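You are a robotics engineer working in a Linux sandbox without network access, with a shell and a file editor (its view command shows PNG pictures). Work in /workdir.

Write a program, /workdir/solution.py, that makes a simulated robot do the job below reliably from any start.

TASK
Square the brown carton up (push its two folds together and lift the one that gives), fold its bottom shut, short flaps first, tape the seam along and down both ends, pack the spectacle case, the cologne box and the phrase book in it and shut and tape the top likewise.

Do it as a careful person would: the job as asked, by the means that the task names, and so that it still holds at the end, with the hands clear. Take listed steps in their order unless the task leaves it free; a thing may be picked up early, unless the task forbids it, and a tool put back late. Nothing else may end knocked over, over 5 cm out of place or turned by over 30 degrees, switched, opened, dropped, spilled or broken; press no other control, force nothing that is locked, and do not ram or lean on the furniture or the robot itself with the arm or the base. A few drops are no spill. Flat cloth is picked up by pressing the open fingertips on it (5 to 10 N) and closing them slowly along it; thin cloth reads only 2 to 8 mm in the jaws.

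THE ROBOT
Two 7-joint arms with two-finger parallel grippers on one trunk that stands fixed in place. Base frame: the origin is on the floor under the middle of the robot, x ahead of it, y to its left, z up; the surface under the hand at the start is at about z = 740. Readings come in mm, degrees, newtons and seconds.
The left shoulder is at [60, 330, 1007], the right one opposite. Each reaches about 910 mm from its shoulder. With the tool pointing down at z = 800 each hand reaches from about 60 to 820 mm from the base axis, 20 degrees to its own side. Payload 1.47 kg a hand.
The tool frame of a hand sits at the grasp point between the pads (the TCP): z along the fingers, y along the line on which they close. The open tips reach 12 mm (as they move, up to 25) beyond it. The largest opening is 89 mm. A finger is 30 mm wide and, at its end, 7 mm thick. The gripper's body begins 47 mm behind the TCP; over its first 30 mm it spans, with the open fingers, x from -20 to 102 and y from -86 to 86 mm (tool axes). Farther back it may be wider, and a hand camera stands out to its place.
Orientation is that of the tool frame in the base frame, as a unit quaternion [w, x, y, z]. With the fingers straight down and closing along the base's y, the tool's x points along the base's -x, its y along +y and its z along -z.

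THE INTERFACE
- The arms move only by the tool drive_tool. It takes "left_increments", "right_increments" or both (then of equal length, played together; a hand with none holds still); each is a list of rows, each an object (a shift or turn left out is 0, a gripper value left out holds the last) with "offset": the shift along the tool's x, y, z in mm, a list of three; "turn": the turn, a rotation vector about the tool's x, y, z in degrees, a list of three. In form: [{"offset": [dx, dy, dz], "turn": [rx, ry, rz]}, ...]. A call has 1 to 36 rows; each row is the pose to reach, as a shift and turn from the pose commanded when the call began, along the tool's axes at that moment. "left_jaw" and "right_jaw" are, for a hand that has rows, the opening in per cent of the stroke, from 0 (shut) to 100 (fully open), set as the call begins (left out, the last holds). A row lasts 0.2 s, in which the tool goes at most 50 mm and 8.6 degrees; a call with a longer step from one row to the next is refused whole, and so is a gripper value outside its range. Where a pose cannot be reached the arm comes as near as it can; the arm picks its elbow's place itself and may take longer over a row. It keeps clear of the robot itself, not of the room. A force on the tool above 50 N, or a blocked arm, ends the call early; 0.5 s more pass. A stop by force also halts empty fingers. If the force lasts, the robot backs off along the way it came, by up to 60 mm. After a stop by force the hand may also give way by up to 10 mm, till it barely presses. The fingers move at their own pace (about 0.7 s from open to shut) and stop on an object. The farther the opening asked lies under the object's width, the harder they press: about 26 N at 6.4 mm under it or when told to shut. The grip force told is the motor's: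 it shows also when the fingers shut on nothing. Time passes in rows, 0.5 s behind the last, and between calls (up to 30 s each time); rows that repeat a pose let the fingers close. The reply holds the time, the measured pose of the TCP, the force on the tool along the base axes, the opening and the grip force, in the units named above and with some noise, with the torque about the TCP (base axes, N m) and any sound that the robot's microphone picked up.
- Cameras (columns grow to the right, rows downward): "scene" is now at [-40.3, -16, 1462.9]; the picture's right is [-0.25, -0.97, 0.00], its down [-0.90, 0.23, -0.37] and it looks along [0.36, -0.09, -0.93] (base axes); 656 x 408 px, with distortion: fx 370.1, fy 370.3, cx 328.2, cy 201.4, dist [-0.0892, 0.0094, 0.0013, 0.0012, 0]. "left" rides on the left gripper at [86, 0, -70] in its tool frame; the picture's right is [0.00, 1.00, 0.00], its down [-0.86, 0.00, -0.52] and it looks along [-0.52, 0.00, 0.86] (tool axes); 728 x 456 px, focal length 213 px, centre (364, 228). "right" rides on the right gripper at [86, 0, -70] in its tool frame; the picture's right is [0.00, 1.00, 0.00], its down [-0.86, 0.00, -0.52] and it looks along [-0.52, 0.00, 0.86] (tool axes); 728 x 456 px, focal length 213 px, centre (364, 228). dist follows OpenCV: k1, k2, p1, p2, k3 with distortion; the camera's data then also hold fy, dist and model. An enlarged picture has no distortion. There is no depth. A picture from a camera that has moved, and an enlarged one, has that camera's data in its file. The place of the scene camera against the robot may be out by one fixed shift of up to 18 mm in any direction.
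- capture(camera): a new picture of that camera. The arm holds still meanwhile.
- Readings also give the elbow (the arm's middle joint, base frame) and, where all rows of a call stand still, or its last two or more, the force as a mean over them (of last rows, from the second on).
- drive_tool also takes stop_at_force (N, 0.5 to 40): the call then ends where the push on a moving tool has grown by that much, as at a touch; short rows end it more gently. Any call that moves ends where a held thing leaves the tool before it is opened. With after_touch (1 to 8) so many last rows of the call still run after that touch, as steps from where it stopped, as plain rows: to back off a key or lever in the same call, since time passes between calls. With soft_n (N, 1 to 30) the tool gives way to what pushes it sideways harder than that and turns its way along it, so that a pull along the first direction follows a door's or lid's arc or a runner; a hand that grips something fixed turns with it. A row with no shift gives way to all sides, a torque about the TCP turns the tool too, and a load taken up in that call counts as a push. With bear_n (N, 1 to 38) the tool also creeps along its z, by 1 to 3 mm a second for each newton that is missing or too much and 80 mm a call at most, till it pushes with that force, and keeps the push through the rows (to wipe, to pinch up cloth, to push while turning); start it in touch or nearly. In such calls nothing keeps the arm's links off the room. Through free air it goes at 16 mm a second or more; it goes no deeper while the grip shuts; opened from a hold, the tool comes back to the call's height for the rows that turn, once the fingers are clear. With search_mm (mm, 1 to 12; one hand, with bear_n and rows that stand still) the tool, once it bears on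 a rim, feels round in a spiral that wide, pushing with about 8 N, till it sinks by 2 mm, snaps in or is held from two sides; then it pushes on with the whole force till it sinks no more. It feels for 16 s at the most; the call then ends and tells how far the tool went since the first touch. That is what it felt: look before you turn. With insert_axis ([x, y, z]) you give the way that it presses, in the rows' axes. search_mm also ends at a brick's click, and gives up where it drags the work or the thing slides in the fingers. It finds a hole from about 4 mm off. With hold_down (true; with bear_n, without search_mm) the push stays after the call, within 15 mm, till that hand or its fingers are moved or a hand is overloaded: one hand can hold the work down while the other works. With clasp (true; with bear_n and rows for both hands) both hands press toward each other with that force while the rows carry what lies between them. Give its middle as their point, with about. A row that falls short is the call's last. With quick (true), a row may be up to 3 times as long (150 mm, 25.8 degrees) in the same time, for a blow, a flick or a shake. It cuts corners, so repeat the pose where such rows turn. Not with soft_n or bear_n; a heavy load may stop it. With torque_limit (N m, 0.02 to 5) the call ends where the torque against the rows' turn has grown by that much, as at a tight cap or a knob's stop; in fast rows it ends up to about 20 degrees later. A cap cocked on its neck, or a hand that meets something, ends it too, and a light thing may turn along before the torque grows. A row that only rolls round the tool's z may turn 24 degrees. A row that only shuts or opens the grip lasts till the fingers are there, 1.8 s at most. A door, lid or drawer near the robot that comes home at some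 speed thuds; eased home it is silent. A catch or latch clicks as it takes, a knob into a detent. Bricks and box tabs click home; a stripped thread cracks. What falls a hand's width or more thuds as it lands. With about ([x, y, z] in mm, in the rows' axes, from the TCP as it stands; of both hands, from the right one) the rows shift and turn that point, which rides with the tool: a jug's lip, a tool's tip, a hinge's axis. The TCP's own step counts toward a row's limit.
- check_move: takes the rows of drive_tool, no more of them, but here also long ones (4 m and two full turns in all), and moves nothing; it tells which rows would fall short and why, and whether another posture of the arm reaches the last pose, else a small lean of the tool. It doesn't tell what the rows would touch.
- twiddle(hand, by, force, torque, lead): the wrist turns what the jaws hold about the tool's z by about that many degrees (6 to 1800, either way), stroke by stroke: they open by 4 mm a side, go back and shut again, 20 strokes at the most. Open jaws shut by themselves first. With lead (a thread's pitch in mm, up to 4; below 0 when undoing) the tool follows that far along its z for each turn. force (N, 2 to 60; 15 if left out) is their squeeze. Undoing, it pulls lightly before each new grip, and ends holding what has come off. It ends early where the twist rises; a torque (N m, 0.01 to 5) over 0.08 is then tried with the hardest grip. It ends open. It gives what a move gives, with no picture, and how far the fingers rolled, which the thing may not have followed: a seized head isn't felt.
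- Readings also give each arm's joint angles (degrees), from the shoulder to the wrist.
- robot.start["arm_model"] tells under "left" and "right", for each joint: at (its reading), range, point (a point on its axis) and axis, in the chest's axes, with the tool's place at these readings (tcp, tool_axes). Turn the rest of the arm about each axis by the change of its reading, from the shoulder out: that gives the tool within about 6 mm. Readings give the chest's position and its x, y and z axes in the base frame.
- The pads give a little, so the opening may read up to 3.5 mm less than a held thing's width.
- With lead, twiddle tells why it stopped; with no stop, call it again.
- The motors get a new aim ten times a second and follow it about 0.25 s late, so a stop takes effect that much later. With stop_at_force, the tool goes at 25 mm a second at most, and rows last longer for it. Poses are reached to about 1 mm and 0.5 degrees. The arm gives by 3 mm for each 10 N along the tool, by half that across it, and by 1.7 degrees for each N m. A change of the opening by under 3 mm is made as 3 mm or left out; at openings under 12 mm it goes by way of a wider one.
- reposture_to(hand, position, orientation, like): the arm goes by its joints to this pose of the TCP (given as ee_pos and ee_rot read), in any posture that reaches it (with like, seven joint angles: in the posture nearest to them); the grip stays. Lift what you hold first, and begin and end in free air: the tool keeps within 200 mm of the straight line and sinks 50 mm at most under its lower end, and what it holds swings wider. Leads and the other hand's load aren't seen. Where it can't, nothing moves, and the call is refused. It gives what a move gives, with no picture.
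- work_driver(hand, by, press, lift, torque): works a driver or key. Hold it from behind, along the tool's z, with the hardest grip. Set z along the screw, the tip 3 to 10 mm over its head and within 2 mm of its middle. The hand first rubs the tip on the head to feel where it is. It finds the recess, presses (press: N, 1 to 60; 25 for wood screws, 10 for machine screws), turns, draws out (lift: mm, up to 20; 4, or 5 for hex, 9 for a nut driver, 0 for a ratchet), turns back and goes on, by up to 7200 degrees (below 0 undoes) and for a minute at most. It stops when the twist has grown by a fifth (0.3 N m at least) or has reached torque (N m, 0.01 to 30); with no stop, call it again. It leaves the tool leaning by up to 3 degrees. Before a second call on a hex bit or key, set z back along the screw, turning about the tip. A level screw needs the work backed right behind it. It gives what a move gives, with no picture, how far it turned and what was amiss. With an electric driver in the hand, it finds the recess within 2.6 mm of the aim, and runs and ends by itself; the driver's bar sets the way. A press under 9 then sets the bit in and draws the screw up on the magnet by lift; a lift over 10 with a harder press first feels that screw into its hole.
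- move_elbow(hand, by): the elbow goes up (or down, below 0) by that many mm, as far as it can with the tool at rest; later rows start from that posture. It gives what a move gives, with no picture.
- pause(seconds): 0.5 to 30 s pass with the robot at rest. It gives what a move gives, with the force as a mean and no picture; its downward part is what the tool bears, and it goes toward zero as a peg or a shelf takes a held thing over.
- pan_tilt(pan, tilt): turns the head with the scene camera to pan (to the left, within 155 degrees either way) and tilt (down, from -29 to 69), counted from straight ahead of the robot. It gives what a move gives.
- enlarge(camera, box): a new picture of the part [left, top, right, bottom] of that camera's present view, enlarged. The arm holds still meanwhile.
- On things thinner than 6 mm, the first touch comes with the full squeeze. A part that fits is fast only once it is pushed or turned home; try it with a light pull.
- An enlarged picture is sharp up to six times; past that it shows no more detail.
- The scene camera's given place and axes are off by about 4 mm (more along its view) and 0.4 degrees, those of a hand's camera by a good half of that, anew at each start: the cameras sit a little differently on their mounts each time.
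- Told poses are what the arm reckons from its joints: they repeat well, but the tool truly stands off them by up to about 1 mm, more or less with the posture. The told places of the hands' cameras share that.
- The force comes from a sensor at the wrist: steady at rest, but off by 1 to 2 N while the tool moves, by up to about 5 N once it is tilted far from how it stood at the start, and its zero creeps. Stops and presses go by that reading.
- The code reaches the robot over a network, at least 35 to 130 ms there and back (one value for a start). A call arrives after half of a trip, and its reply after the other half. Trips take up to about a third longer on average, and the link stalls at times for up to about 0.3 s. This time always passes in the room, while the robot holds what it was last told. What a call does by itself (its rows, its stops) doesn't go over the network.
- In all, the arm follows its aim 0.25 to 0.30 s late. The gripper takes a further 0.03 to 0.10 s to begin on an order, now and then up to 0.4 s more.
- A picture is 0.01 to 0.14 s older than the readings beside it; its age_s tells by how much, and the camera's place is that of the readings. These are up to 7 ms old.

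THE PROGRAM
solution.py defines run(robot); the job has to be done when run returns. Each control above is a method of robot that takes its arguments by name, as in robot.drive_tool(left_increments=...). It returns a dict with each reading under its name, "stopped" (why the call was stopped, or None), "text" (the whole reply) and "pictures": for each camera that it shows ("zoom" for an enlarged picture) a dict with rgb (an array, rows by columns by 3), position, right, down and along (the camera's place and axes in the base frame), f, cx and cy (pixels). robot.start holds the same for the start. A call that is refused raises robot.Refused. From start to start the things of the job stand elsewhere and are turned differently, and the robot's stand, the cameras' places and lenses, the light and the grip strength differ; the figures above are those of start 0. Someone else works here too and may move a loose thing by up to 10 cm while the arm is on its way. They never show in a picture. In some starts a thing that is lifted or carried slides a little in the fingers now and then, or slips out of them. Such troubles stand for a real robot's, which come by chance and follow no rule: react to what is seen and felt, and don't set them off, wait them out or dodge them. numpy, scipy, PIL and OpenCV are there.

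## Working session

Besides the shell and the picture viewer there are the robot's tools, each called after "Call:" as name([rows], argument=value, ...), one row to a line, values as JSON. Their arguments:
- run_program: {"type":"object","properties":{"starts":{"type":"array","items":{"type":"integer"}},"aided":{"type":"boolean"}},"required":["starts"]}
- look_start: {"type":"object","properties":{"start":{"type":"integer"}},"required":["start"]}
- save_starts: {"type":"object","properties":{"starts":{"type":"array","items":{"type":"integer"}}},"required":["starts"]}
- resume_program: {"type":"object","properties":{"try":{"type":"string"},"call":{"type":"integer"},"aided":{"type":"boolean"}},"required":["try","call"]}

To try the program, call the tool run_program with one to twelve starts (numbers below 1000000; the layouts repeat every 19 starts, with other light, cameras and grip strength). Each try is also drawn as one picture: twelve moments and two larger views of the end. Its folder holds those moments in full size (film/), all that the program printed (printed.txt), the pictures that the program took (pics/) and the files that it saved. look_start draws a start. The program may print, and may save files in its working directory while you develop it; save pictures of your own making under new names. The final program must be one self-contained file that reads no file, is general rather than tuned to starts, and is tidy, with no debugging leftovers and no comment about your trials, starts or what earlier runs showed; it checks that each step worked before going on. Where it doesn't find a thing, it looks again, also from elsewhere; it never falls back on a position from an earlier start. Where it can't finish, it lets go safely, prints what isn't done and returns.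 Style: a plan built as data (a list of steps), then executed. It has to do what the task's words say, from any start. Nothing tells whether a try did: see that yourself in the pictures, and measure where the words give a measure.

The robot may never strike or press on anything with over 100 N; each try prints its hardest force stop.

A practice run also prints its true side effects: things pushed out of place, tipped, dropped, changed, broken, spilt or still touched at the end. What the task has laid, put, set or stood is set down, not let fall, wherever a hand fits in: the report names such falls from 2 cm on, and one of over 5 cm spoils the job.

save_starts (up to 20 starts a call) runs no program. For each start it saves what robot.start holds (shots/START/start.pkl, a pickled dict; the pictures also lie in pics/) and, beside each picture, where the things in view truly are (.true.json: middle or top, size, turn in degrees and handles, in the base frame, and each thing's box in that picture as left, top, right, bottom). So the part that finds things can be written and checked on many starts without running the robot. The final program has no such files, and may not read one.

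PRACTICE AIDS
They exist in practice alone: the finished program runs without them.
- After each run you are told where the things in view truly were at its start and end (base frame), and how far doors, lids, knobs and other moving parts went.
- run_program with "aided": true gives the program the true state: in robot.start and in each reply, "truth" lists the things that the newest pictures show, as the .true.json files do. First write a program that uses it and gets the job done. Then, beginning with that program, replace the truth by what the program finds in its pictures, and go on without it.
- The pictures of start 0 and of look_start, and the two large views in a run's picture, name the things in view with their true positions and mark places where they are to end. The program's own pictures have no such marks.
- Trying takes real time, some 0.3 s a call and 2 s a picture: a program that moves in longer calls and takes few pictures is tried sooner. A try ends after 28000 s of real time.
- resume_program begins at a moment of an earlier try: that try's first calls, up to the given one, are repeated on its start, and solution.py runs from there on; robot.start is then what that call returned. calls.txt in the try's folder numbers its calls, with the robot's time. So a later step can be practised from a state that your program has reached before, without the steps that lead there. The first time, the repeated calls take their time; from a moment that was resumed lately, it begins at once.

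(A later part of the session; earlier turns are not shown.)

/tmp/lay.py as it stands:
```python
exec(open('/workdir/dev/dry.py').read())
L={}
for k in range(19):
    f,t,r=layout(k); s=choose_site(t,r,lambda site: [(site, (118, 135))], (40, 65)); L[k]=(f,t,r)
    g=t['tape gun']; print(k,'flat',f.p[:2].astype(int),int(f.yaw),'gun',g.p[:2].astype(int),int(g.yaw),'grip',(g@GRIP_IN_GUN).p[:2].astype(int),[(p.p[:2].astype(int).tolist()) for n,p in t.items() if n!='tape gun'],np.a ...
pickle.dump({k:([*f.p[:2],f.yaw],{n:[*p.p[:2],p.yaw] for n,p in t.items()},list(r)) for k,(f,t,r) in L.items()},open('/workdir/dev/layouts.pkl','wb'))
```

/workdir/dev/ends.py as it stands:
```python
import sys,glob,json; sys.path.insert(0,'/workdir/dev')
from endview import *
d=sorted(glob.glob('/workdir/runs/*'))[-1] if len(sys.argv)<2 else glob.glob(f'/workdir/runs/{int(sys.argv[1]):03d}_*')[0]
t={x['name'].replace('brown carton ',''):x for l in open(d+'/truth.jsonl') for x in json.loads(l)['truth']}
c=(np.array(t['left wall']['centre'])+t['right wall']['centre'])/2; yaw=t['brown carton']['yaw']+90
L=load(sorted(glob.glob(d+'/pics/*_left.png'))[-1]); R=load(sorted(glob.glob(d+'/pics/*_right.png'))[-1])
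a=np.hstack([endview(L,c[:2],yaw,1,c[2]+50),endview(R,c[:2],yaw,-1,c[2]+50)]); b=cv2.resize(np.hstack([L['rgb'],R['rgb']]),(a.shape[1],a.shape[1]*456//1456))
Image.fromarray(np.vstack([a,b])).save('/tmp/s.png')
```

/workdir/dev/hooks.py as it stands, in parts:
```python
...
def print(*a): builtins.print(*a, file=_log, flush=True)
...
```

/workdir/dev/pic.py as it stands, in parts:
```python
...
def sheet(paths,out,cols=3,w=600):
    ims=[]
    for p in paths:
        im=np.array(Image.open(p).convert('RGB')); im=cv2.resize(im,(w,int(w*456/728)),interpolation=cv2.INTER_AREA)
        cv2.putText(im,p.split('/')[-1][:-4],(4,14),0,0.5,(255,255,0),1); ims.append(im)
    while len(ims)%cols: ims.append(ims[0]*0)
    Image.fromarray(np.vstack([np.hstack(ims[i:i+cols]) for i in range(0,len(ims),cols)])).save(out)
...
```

```bash
cd /workdir && grep -A22 "== 6 \|== 16 " runs/049_start24/log.txt | cut -c1-200; grep -A22 "== 6 " runs/049_start30/log.txt | cut -c1-200;  grep -A30 "== 6 " runs/049_start23/log.txt | cut -c1-200 | head -50
```

```text
== 6 tape the bottom call 124 t 236
   126 r q [-23 -20   1  96   0 104 -21] fault 0.24
   127 l q [ 45 -53  15 159   4  16   9] fault 0.29
   see bottom folded [lr] at [ 386.  -253.3] -3.4 bend 2 misfit 0.04 moved 7 err [0.  0.2] -0.4
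   152 >> heard: rip, rip
   peek ('wall 1', 'rrr') wall 87 ? B 97 93 90 90 T 0 ? 1 ? [312, -249, 859] -93 90 FL [ 0.7 -2.2 14.5] FR [ 0.7  5.9 -0.2]
   peek ('up', 4) wall ? ? B 97 93 90 90 T 0 ? 1 ? [312, -248, 859] -93 90 FL [ 0.3 -0.4 15.1] FR [0.6 1.9 4.5]
   peek ('in', 4) wall ? ? B 97 93 90 90 T 0 ? 1 ? [312, -248, 859] -93 90 FL [-0.2 -0.5 15.4] FR [0.1 1.7 7.7]
   peek ('pressed', 4) wall ? ? B 97 93 90 90 T 0 ? 1 ? [312, -248, 859] -93 90 FL [ 0.2 -0.4 15.2] FR [-0.2  2.  10.1]
   peek ('corner', 5) wall ? 87 B 97 93 90 90 T 0 ? 1 ? [312, -248, 859] -93 90 FL [ 0.2 -0.4 15.2] FR [ 0.1  0.6 10.7]
sunk -0.3155037317770848
   167 >> stopped in row 4 (left hand): the held thing left the tool; the commanded pose is now the measured one
   170 >> heard: rip, rip, rip, rip, rip, rip
   peek ('seam', 'rrrrrrrrrrrr') wall 87 87 B 97 93 90 90 T 0 0 1 ? [312, -248, 859] -93 90 FL [ 0.  -0.6 -0.3] FR [0.2 0.1 8. ]
   peek ('corner 2', 'rrrrrrrrrrrrr') wall 87 87 B 97 93 90 90 T 0 0 0 ? [314, -248, 859] -93 90 FL [-1.3  2.1 13.7] FR [ 0.5 -0.6  0.4]
   186 >> heard: rip, rip
   peek ('wall 2', 'rrrrrrrrrrrrrrrr') wall 87 87 B 97 93 90 90 T 0 0 0 ? [315, -248, 859] -93 90 FL [-0.8  2.3 14. ] FR [-0.6 -7.2  1.7]
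   peek ('cut', 'rrrrrrrrrrrrrrrrs') wall 87 87 B 97 93 90 90 T 0 0 -1 ? [316, -248, 859] -93 90 FL [-0.7  3.2 14.4] FR [-0.5 -9.3  3.3]
   peek  wall 87 87 B 97 93 90 90 T 0 ? 0 ? [314, -248, 859] -93 90
== 7 put the tape gun back call 196 t 336
   198 r q [-60 -30  -4 118  41  81 -78] fault 0.62
   peek  wall 87 87 B 97 93 90 90 T 0 ? 0 ? [314, -248, 859] -93 90
== 8 lay it on its side call 205 t 353
--
== 16 tape the top call 369 t 662
   371 r q [-20 -20   0  97   0 103 -22] fault 0.21
   372 l q [ 32 -58  30 157  33  20  -7] fault 0.45
   see top folded [lr] at [ 382.9 -206.1] 2.4 bend 2 misfit 0.04 moved 7 err [1.4 1.9] 0.4
   396 >> heard: rip, rip
   peek ('wall 1', 'rrr') wall 87 ? B ? ? ? ? T 90 90 90 90 [454, -204, 790] -88 90 FL [ 0.8 -0.5 15.7] FR [-0.3  6.6 -0.1]
   peek ('up', 4) wall ? ? B ? ? ? ? T 90 90 90 90 [454, -204, 790] -88 90 FL [ 0.9 -0.8 15.5] FR [0.3 1.3 3.4]
   peek ('in', 4) wall ? ? B ? ? ? ? T 90 90 90 90 [454, -204, 790] -88 90 FL [ 0.6 -0.3 15.5] FR [0.2 1.  6.6]
   peek ('pressed', 4) wall ? ? B ? ? ? ? T 90 90 90 90 [454, -204, 790] -88 90 FL [ 0.7 -0.6 15.5] FR [-0.5  0.6 10.5]
   peek ('corner', 5) wall 87 ? B ? ? ? ? T 90 90 90 90 [454, -204, 790] -88 90 FL [ 0.5 -0.3 15.7] FR [ 0.2  1.2 10. ]
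sunk -1.2869323032056172
   412 >> stopped in row 4 (left hand): the held thing left the tool; the commanded pose is now the measured one
   415 >> heard: rip, rip, rip, rip, rip, rip
   peek ('seam', 'rrrrrrrrrrrr') wall 87 87 B ? ? ? ? T 90 90 90 90 [454, -204, 790] -88 90 FL [-0.2 -0.3  0.2] FR [0.  0.3 8.3]
   peek ('corner 2', 'rrrrrrrrrrrrr') wall 87 87 B ? ? ? ? T 90 90 90 90 [454, -204, 790] -88 90 FL [-3.9  3.4 14.5] FR [ 0.4 -0.3  0.6]
   430 >> heard: rip, rip, snap, rip
   peek ('wall 2', 'rrrrrrrrrrrrrrrrsr') wall 87 87 B ? ? ? ? T 90 90 90 90 [454, -204, 790] -88 90 FL [-3.6  3.9 14.6] FR [ 1.1 -7.2  1.4]
   433 >> heard: snap, rip, snap
   peek ('cut', 'rrrrrrrrrrrrrrrrsrsrs') wall 87 87 B ? ? ? ? T 90 90 90 90 [454, -204, 790] -88 90 FL [-4.4  4.6 14.9] FR [ 0.9 -8.   2.6]
   peek  wall 87 87 B ? ? ? ? T 90 90 90 90 [454, -204, 790] -88 90
== 17 put the tape gun back call 440 t 761
   442 r q [-57 -30  -6 118  40  80 -78] fault 0.62
   peek  wall 87 87 B ? ? ? ? T 90 90 90 90 [454, -204, 790] -88 90
== 6 tape the bottom call 128 t 240
   130 r q [-18 -18  -1  95   0 103 -22] fault 0.23
   131 l q [ 42 -52  17 158   3  15  12] fault 0.28
   see bottom folded [lr] at [ 381.3 -244.8] -5.1 bend 1 misfit 0.07 moved 7 err [2.3 1.7] -1.1
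   see bottom folded [lr] at [ 381.9 -245.6] -4.9 bend 1 misfit 0.07 moved 1 err [2.9 0.9] -0.9
   158 >> heard: rip, rip
   peek ('wall 1', 'rrr') wall 87 ? B 93 97 90 90 T 0 ? 1 ? [307, -241, 859] -94 90 FL [ 0.8 -1.9 14.6] FR [ 0.7  6.2 -0.2]
   peek ('up', 4) wall ? ? B 93 97 90 90 T 0 ? 1 ? [307, -241, 859] -94 90 FL [ 0.5 -0.8 15.1] FR [0.2 3.3 2.1]
   peek ('in', 4) wall ? ? B 93 97 90 90 T 0 ? 1 ? [307, -241, 859] -94 90 FL [ 0.7 -1.3 14.9] FR [0.3 5.4 7.7]
   peek ('pressed', 4) wall ? ? B 93 97 90 90 T 0 ? 1 ? [307, -241, 859] -94 90 FL [ 0.9 -1.4 14.8] FR [ 0.   5.9 10.6]
   peek ('corner', 5) wall 87 ? B 93 97 90 90 T 0 ? 1 ? [307, -241, 859] -94 90 FL [ 0.9 -1.3 14.8] FR [ 0.   1.5 12.5]
sunk -0.3155037317770848
   175 >> heard: rip, rip, rip, rip, rip, rip
   176 >> heard: rip, rip
   peek ('seam', 'rrrrrrrrrrrrr') wall 87 87 B 93 97 90 90 T 0 0 0 ? [307, -241, 859] -94 90 FL [ 0.1 -0.2 -0.3] FR [0.  1.  8.4]
   peek ('corner 2', 'rrrrrrrrrrrrrr') wall 87 87 B 93 97 90 90 T 0 0 -1 ? [310, -241, 859] -94 90 FL [-0.7  3.7 14.9] FR [0.  0.2 0.6]
   peek ('wall 2', 'rrrrrrrrrrrrrrrr') wall 87 87 B 93 97 90 90 T 0 0 -1 ? [310, -241, 859] -94 90 FL [-0.5  3.7 14.9] FR [-0.9 -6.9  1.4]
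   peek ('cut', 'rrrrrrrrrrrrrrrrs') wall 87 87 B 93 97 90 90 T 0 0 -1 ? [310, -241, 859] -93 90 FL [-0.8  4.4 15.4] FR [-1.3 -8.3  3.4]
   peek  wall 87 87 B 93 97 90 90 T 0 ? 0 ? [308, -241, 859] -93 90
== 7 put the tape gun back call 202 t 338
   204 r q [-50 -17   3 110  42  66 -68] fault 0.61
   peek  wall 87 87 B 93 97 90 90 T 0 ? 0 ? [308, -241, 859] -93 90
== 8 lay it on its side call 211 t 353
== 6 tape the bottom call 126 t 243
   128 r q [-24 -21   2  97   1 103 -21] fault 0.27
   129 l q [ 45 -53  15 159   4  16  10] fault 0.30
   see bottom folded [lr] at [ 375.3 -292.5] -4.1 bend 4 misfit 0.04 moved 5 err [ 0.3 -1. ] -0.1
   153 >> heard: rip, rip
   peek ('wall 1', 'rrr') wall 87 ? B 96 97 90 90 T ? ? 1 ? [303, -286, 859] -94 90 FL [ 0.9 -1.6 15.1] FR [ 0.3  6.  -0.6]
   peek ('up', 4) wall ? ? B 96 97 90 90 T ? ? 1 ? [303, -286, 859] -94 90 FL [ 0.1  1.3 15.2] FR [0.1 1.1 1.8]
   peek ('in', 4) wall ? ? B 96 97 90 90 T ? ? 1 ? [303, -286, 859] -94 90 FL [-0.1  1.4 15.1] FR [-0.2  0.7  8. ]
   peek ('pressed', 4) wall ? ? B 96 97 90 90 T ? ? 1 ? [303, -286, 859] -94 90 FL [-0.1  1.1 15. ] FR [-0.4  1.2  9.6]
   peek ('corner', 5) wall ? ? B 96 97 90 90 T ? ? 1 ? [303, -286, 859] -94 90 FL [ 0.1  1.2 14.9] FR [-0.3  1.7  9.9]
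sunk -0.8583608746342861
   169 >> stopped in row 4 (left hand): the held thing left the tool; the commanded pose is now the measured one
   172 >> stopped in row 9 (left hand): the arm was blocked (arm near the other arm); the commanded pose is now the measured one
   at ['tape:1138', 'follow:899', 'move:340', 'play:309', 'require:28']
   peek  wall 87 87 B 96 97 90 90 T 0 ? 1 ? [303, -286, 859] -94 90
Could not tape the bottom: stopped in row 9 (left hand): the arm was blocked (arm near the other arm); the commanded pose is now the measured one.
== 6 tape the bottom call 174 t 302
   175 >> left hand out of reach, approached as far as the arm can: row 1 (row 1: the arm would meet the other arm; short by 35.0 mm and 0.0 degrees)
   at ['tape:1111', 'enter:864', 'begin:418', 'withdraw:373', 'move:340', 'play:309', 'require:28']
   peek  wall 87 87 B 96 97 90 90 T 0 ? 1 ? [303, -286, 859] -94 90
Could not tape the bottom: a pose is out of reach.
== 6 tape the bottom call 177 t 304
   178 >> left hand out of reach, approached as far as the arm can: row 2 (row 2: the arm would meet the other arm; short by 33.0 mm and 0.0 degrees)
   at ['tape:1111', 'enter:864', 'begin:418', 'withdraw:373', 'move:340', 'play:309', 'require:28']
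   peek  wall 87 87 B 96 97 90 90 T ? ? 1 ? [303, -286, 859] -94 90
Could not tape the bottom: a pose is out of reach.
Not done: tape the bottom; put the tape gun back; lay it on its side; stand it top up; spread the top flaps; pack the spectacle case; pack the cologne box; pack the phrase book; fold the top shut; tak
```

```bash
cd /workdir && python3 -c "
import sys; sys.path.insert(0,'dev')
from pic import *
d='runs/049_start22/pics/'
sheet([d+x+'.png' for x in ['174_right','177_right','180_right','189_right','192_right','198_right','193_scene','199_scene','208_scene']],'/tmp/s.png',3,640)"
```

```text
(no output)
```

View /tmp/s.png

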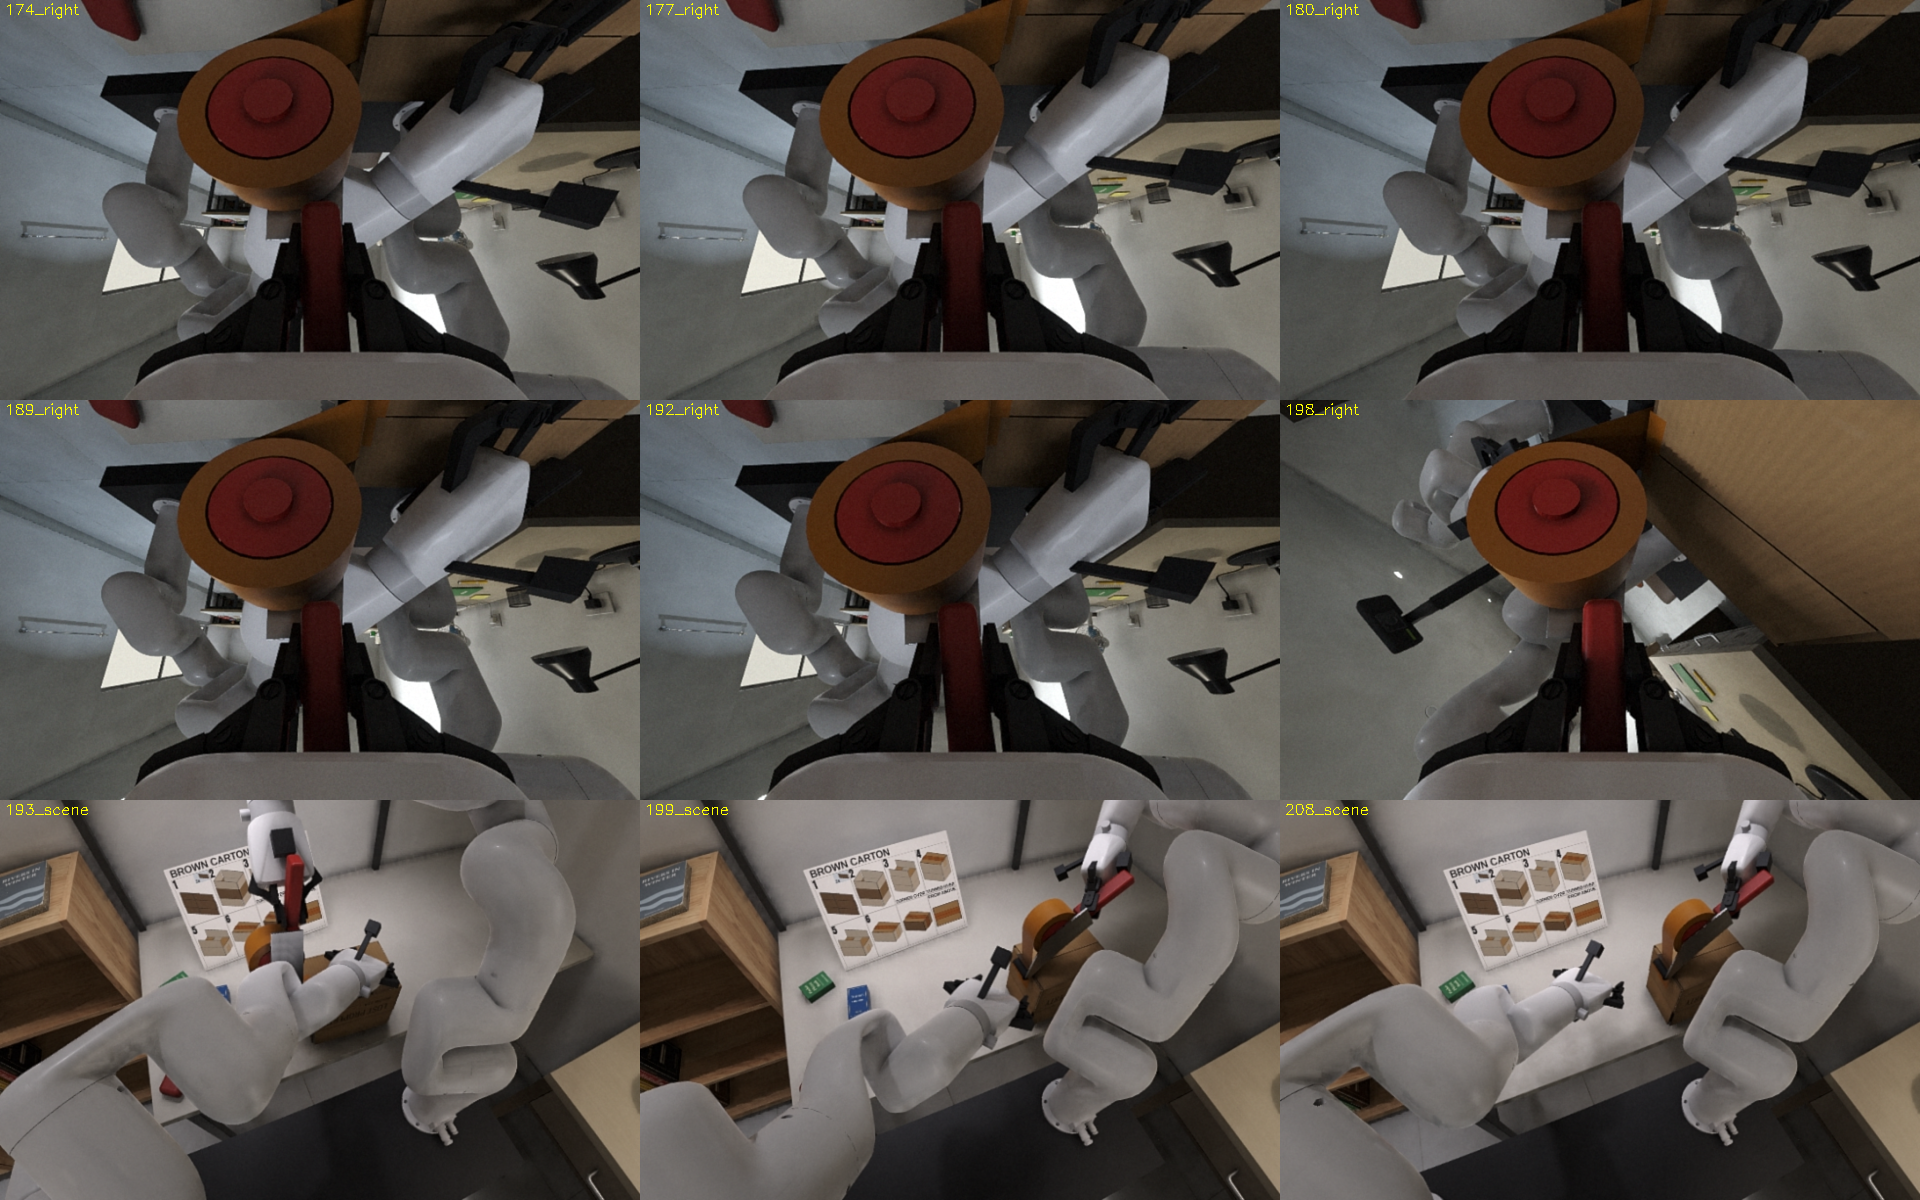

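```bash
cd /workdir && sed -i "s#glob.glob(f'/workdir/runs/{int(sys.argv\[1\]):03d}_\*')\[0\]#glob.glob(f'/workdir/runs/{int(sys.argv[1]):03d}_start'+(sys.argv[2] if len(sys.argv)>2 else '*'))[0]#" dev/ends.py && python3 dev/ends.py 49 24; cat dev/endview.py; cat runs/049_start24/printed.txt; tail -3 runs/049_start24/truth.jsonl | head -1 | cut -c1-1500
```

```text
import sys; sys.path.insert(0,'/workdir/dev')
from pic import *
def endview(c,centre,yaw,side,top,s=0.4):
    a=np.radians(yaw); ex=np.array([np.cos(a),np.sin(a),0]); ey=np.array([-np.sin(a),np.cos(a),0])
    xs=np.arange(-85,85,s); zs=np.arange(top+10,top-110,-s)
    P=np.array([*centre,0])+side*109*ey+xs[None,:,None]*ex+zs[:,None,None]*np.array([0,0,1])
    uv=proj(c,P.reshape(-1,3)).reshape(*P.shape[:2],2).astype(np.float32)
    im=cv2.remap(c['rgb'],uv[...,0],uv[...,1],cv2.INTER_LINEAR); im=np.clip(im*(150/np.percentile(im[60:],90)),0,255).astype(np.uint8).copy()
    for d in range(0,100,10): cv2.line(im,(0,int((10+d)/s)),(12,int((10+d)/s)),(0,255,255),1)
    return im
if __name__=='__main__':
    import glob
    L=load(glob.glob('/workdir/runs/039*/pics/245_left.png')[0]); R=load(glob.glob('/workdir/runs/039*/pics/246_right.png')[0])
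    Image.fromarray(np.hstack([endview(L,(406.5,-262.5),-2,1,909),endview(R,(406.5,-262.5),-2,-1,909)])).save('/tmp/s.png')
{"n": 459, "time": null, "truth": [{"name": "brown carton", "centre": [454.0, -204.0, 790.0], "size": [210.0, 96.0, 4.0], "yaw": -88.0, "tilt": 90, "foot_top_z": [742.0, 838.0]}, {"name": "red tape gun", "centre": [398.0, -553.0, 769.0], "size": [307.0, 125.0, 58.0], "yaw": 12.0, "tilt": 0, "foot_top_z": [740.0, 798.0], "handles": [[310.0, -590.0, 769.0]]}, {"name": "brown carton right top flap", "centre": [383.0, -281.0, 834.0], "handles": [[381.0, -253.0, 834.0]], "moves": "turns", "axis": [-1.0, -0.08, 0.0], "pivot": [386.0, -316.0, 834.0], "now": 90.0, "shut_open": [90.0, 0.0]}, {"name": "brown carton right wall", "centre": [386.0, -316.0, 790.0], "moves": "turns", "axis": [0.0, 0.0, -1.0], "pivot": [456.0, -309.0, 790.0], "now": 87.3, "shut_open": [90.0, 0.0]}]}
```

View /tmp/s.png

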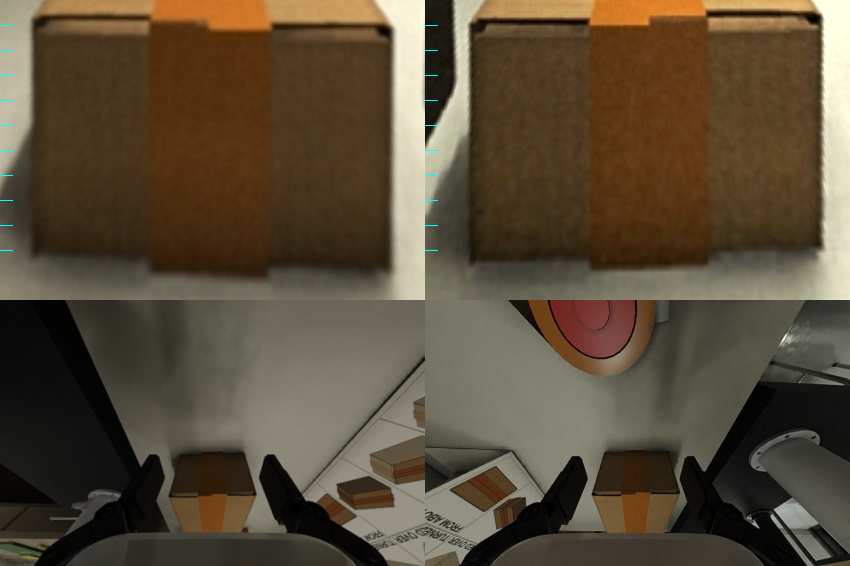

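```bash
cd /workdir && nproc; ls runs/049_start23/film runs/049_start23/pics | grep -v json | tail -32 | tr '\n' ' '; sed -n 165,180p runs/049_start23/calls.txt | cut -c1-200; cat runs/049_start23/pics/$(ls runs/049_start23/pics | grep scene.json | tail -1)
```

```text
2
083_right.png 100_scene.png 108_left.png 109_right.png 115_scene.png 122_scene.png 125_scene.png 127_scene.png 129_scene.png 134_scene.png 140_right.png 142_right.png 149_right.png 150_scene.png 159_left.png 160_right.png 180_right.png 181_scene.png 183_right.png 184_scene.png 186_right.png 187_scene.png 190_right.png 191_scene.png 193_right.png 194_scene.png 199_right.png 200_scene.png 202_right.png 203_scene.png 205_right.png 206_scene.png 165 294.4 s capture
166 295.8 s drive_tool
167 295.9 s capture
168 295.9 s capture
169 297.7 s drive_tool
170 298.9 s drive_tool
171 300.3 s drive_tool
172 302.5 s drive_tool
173 302.6 s capture
174 302.6 s capture
175 303.7 s drive_tool
176 303.8 s capture
177 303.8 s capture
178 305.4 s drive_tool
179 305.4 s capture
180 305.5 s capture
{"position": [-26.2, -30.7, 1478.5], "right": [-0.3758, -0.9267, 0.0], "down": [-0.7683, 0.3116, -0.5592], "along": [0.5182, -0.2102, -0.829], "f": 309.9, "cx": 328.2, "cy": 201.4, "fy": 310.1, "dist": [-0.0892, 0.0094, 0.0013, 0.0012, 0], "model": "radial", "age_s": 0.044}
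```

```bash
cd /workdir && cat dev/dry.py dev/t_dry.py; cat dev/lay.py
```

```text
"""kinematic dry run of the whole job: dry(flat, things, room, site) -> faults per step"""
exec(open('/workdir/dev/offline.py').read())
def peek(*a): pass
class DryHands(Hands):
    def __init__(s):
        super().__init__(FakeRobot); s.reply=dict(START); s.log=[]
        for h in SIDE: set_joints(s,h,HOME[h])
    def rank_postures(s,*a):
        r=super().rank_postures(*a); s.last=r[1].min(); return r
    def falling_short(s,rows):
        for h,r in rows.items():
            g=np.array([a.gap(b) for a,b in zip(r,r[1:])]).sum(0); s.longest=np.maximum(getattr(s,'longest',0),g)
        return []
    def call(s,name,**k):
        if name=='reposture_to': set_joints(s,k['hand'],k['like']); s.log.append(s.last)
        return {'stopped':None}
    def play(s,rows,openings=None,**o):
        for h,ps in rows.items():
            q=s.joints(h)[None]
            for p in ps[2::3]+ps[-1:]: q,m=s.arms[h].solve(q,p,3)
            set_joints(s,h,q[0]); s.aim[h]=ps[-1]
    def check_loads(s): pass
    def press(s,*a,**k): pass
    def pose(s,h): return s.aim[h] if hasattr(s,'aim') and not getattr(s,'raw',0) else Hands.pose(s,h)
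_sj=set_joints
def set_joints(h,hand,q): h.raw=1; _sj(h,hand,q); h.raw=0
class DryEyes:
    def spot(s,n,g,c): return g
def dry(flat,things,room,steps=range(1,len(PLAN))):
    global require,print
    job=Job(FakeRobot); job.hands=DryHands(); job.eyes=DryEyes(); job.carton,job.things,job.room=flat,dict(things),room
    out=[]
    import builtins; require=lambda *a:None; print=lambda *a:None
    for i in steps:
        t,f,*a=PLAN[i]; job.hands.log=[]; f(job,*a); out.append(round(float(max(job.hands.log or [0])),2))
    print=builtins.print
    return job.carton.p[:2],job.hands.longest,out
def layout(k):
    T={t['name']:t for c in('scene','left','right') for t in json.load(open(f'/workdir/shots/{k}/pics/000_{c}.true.json'))['things']}
    st=pickle.load(open(f'/workdir/shots/{k}/start.pkl','rb')); h=fake_hands(st); V=[View(st['pictures'][c],h.outlines()) for c in('scene','left','right')]
    def thing(n):
        t=T.get({'flat':'brown carton','tape gun':'red tape gun'}.get(n,n))
        if t is None: return min((find(n,[v],on_table(450,-200),900) for v in V),key=lambda s:s.misfit).pose
        if n=='flat': return on_table(*t['centre'][:2],t['yaw']+90)@Pose(-70*Y,np.eye(3))
        if n=='tape gun': return on_table(*t['centre'][:2],t['yaw'])@Pose(vec(141.5,-50.2,0),np.eye(3))
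        return on_table(*t['centre'][:2],t['yaw']+(90 if t['size'][0]<t['size'][1] else 0))
    flat=thing('flat'); things={n:thing(n) for n in['tape gun',*ITEMS]}
    return flat,things,find_room(V[0],flat,things)
def saved(k):
    f,t,r=pickle.load(open('/workdir/dev/layouts.pkl','rb'))[k]; return on_table(*f),{n:on_table(*p) for n,p in t.items()},Room(*r)
exec(open('/workdir/dev/dry.py').read())
for k in map(int,sys.argv[1:]):
    f,t,r=saved(k); print(k,*dry(f,t,r),flush=True)
exec(open('/workdir/dev/dry.py').read())
L={}
for k in range(19):
    f,t,r=layout(k); L[k]=(f,t,r)
    g=t['tape gun']; print(k,'flat',f.p[:2].astype(int),int(f.yaw),'gun',g.p[:2].astype(int),int(g.yaw),'grip',(g@GRIP_IN_GUN).p[:2].astype(int),[(p.p[:2].astype(int).tolist()) for n,p in t.items() if n!='tape gun'],np.array(r).astype(int))
pickle.dump({k:([*f.p[:2],f.yaw],{n:[*p.p[:2],p.yaw] for n,p in t.items()},list(r)) for k,(f,t,r) in L.items()},open('/workdir/dev/layouts.pkl','wb'))
```

```bash
cd /workdir && python3 -c "
import sys; sys.path.insert(0,'dev')
from pic import *
d='runs/049_start23/pics/'
sheet([d+x+'.png' for x in ['194_scene','200_scene','199_right','206_scene']],'/tmp/s.png',2,800)"; ls runs/049_start23/film
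```

```text
00_0s.png
01_15s.png
02_43s.png
03_66s.png
04_102s.png
05_126s.png
06_161s.png
07_194s.png
08_224s.png
09_275s.png
10_296s.png
11_305s.png
```

View /tmp/s.png

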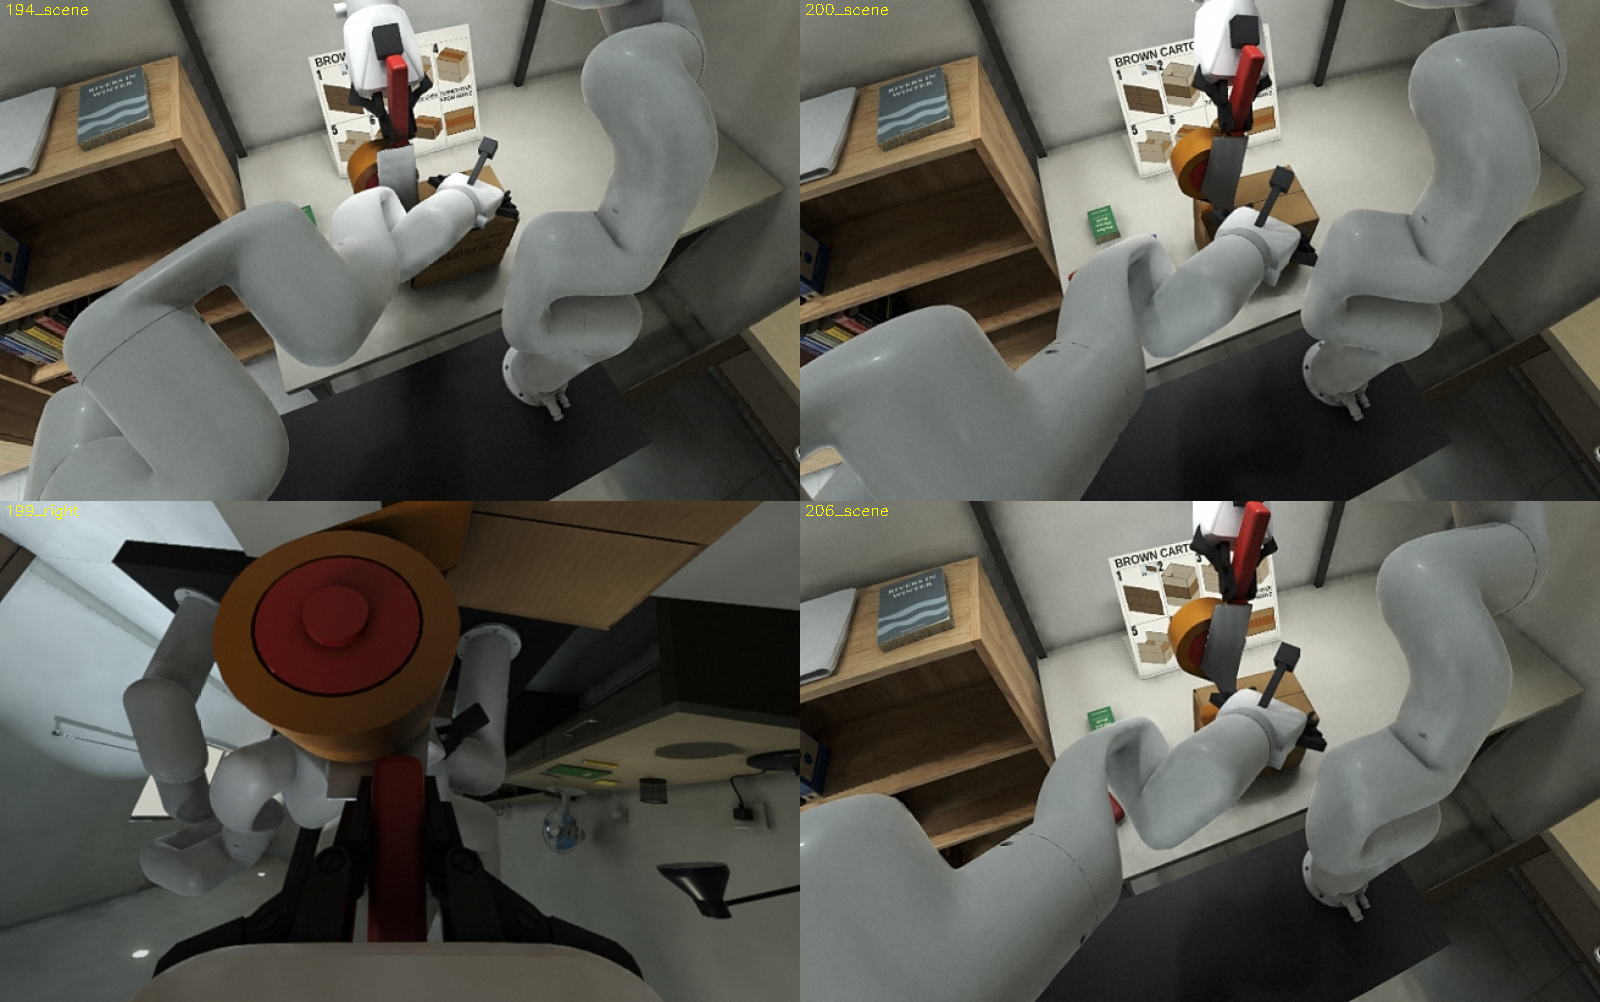

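```bash
cd /workdir && sed -n 1136,1139p runs/049_start23/solution.py; cat > solution.py <<'E'
def run(robot):
    import json
    r = robot.pause(seconds=0.5)
    json.dump({k: v for k, v in r.items() if k.endswith(('angles', 'ee_pos', 'ee_rot', 'width', 'elbow', 'force'))}, open('r.json', 'w'))
    print(r['text'])
E
```

```text
        self.follow({'left': astride_seam(top + 40, -55)}, 10)
        self.follow({'left': aside})
        self.follow({'right': [taping(place, seam, np.interp(place, [-20, 80], [55, 0]), -9 * Z)
                               for place in sweep(76, -80, 6)]}, 12)
```

Call:
resume_program(try="049_start23", call=172, aided=true)

```text
start 23: the program ran to its end; ended at 304 s after 1 calls; force stops 0; side effects: lost gun is still touched; picture: runs/050_start23/film.png
truly, at the start (base frame, mm): brown carton middle [440.0, -253.0, 742.0], turned -77.0 degrees; spectacle case middle [382.0, 56.0, 757.0], turned 19.0 degrees; brown carton inside top [399.0, -262.0, 813.0], turned -77.0 degrees; cologne box middle [426.0, -73.0, 758.0], turned 81.0 degrees; phrase book middle [561.0, -3.0, 753.0], turned 91.0 degrees; brown carton back wall middle [472.0, -389.0, 751.0], turned to 178.0 degrees (shut 90.0, open 0.0); brown carton back top flap middle [554.0, -369.0, 751.0], turned to 0.0 degrees (shut 90.0, open 0.0); brown carton back bottom flap middle [391.0, -408.0, 751.0], turned to 0.0 degrees (shut 90.0, open 0.0); brown carton left top flap middle [509.0, -200.0, 748.0], turned to 0.0 degrees (shut 90.0, open 0.0); brown carton left wall middle [431.0, -218.0, 748.0], turned to 2.0 degrees (shut 90.0, open 0.0); red tape gun middle [481.0, -596.0, 769.0], turned 34.0 degrees; brown carton front top flap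 middle [521.0, -233.0, 742.0], turned to 0.0 degrees (shut 90.0, open 0.0); brown carton front bottom flap middle [358.0, -272.0, 742.0], turned to 0.0 degrees (shut 90.0, open 0.0); brown carton left bottom flap middle [354.0, -237.0, 748.0], turned to 0.0 degrees (shut 90.0, open 0.0); carton leaflet middle [775.0, -338.0, 873.0], turned -89.0 degrees; grey paperback book middle [730.0, 270.0, 1055.0], turned -84.0 degrees
truly, at the end (base frame, mm): brown carton middle [303.0, -286.0, 859.0], turned -94.0 degrees; spectacle case middle [382.0, 56.0, 757.0], turned 19.0 degrees; brown carton inside top [375.0, -290.0, 901.0], turned -94.0 degrees; cologne box middle [426.0, -73.0, 758.0], turned 81.0 degrees; phrase book middle [561.0, -3.0, 753.0], turned 91.0 degrees; red tape gun middle [382.0, -209.0, 1069.0], turned 89.0 degrees; brown carton front bottom flap middle [339.0, -288.0, 907.0], turned to 90.5 degrees (shut 90.0, open 0.0); brown carton left bottom flap middle [378.0, -222.0, 899.0], turned to 96.1 degrees (shut 90.0, open 0.0); brown carton back bottom flap middle [410.0, -299.0, 907.0], turned to 90.5 degrees (shut 90.0, open 0.0); brown carton right bottom flap middle [372.0, -365.0, 899.0], turned to 97.2 degrees (shut 90.0, open 0.0); brown carton left wall middle [381.0, -186.0, 859.0], turned to 87.3 degrees (shut 90.0, open 0.0); brown carton right wall middle [368.0, -400.0, 859.0], turned to 87.3 degrees (shut 90.0, open 0.0); brown carton front top flap middle [304.0, -286.0, 775.0], turned to 1.2 degrees (shut 90.0, open 0.0); brown carton back wall middle [446.0, -301.0, 859.0], turned to 92.7 degrees (shut 90.0, open 0.0); brown carton left top flap middle [381.0, -186.0, 779.0], turned to 0.0 degrees (shut 90.0, open 0.0); brown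 carton back top flap middle [446.0, -301.0, 775.0], turned to 0.0 degrees (shut 90.0, open 0.0)
truly, parts that move: brown carton back wall turns from 90 (shut) to 0 (open) degrees: 178 at the start, 53 to 178 on the way, 92.7 at the end; brown carton back top flap turns from 90 (shut) to 0 (open) degrees: 0 at the start, -0.2 to 0.8 on the way, 0 at the end; brown carton back bottom flap turns from 90 (shut) to 0 (open) degrees: 0 at the start, 0 to 90.5 on the way, 90.5 at the end; brown carton left top flap turns from 90 (shut) to 0 (open) degrees: 0 at the start, 0 to 0 on the way, 0 at the end; brown carton left wall turns from 90 (shut) to 0 (open) degrees: 2 at the start, 2 to 127 on the way, 87.3 at the end; brown carton front top flap turns from 90 (shut) to 0 (open) degrees: 0 at the start, 0 to 1.4 on the way, 1.2 at the end; brown carton front bottom flap turns from 90 (shut) to 0 (open) degrees: 0 at the start, 0 to 90.5 on the way, 90.5 at the end; brown carton left bottom flap turns from 90 (shut) to 0 (open) degrees: 0 at the start, 0 to 162.7 on the way, 96.1 at the end
time: 303.5
left_ee_pos: [265.4, -263.1, 985.6]
left_ee_rot: [0.213, 0.786, -0.384, 0.435]
left_contact_force: [-0.9, -0.5, 0.9]
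left_mean force: [-0.87, -0.25, 0.94]
left_torque: [0.13, 0.02, 0.18]
left_width: 88.4
left_finger_force: 0.0
left_joint angles: [-39.6, -30.8, 106.9, 129.3, -8.8, -13.1, 42.5]
left_elbow: [-34.2, 187.0, 1251.1]
right_ee_pos: [382.8, -237.7, 1120.1]
right_ee_rot: [-0.106, 0.921, 0.009, -0.375]
right_contact_force: [0.2, -0.1, -4.4]
right_mean force: [0.18, -0.2, -4.05]
right_torque: [-0.13, 0.08, 0.01]
right_width: 22.0
right_finger_force: 25.8
right_joint angles: [-32.6, 9.9, 40.8, 86.8, 14.4, 127.1, 13.5]
right_elbow: [154.2, -349.0, 1289.0]
chest position: [-0.0, 0.0, 1007.0]
chest axes: [[1.0, 0.0, 0.0], [0.0, 1.0, 0.0], [0.0, 0.0, 1.0]]
head pan, tilt: [-22.1, 56.0]
stops so far: 1
```

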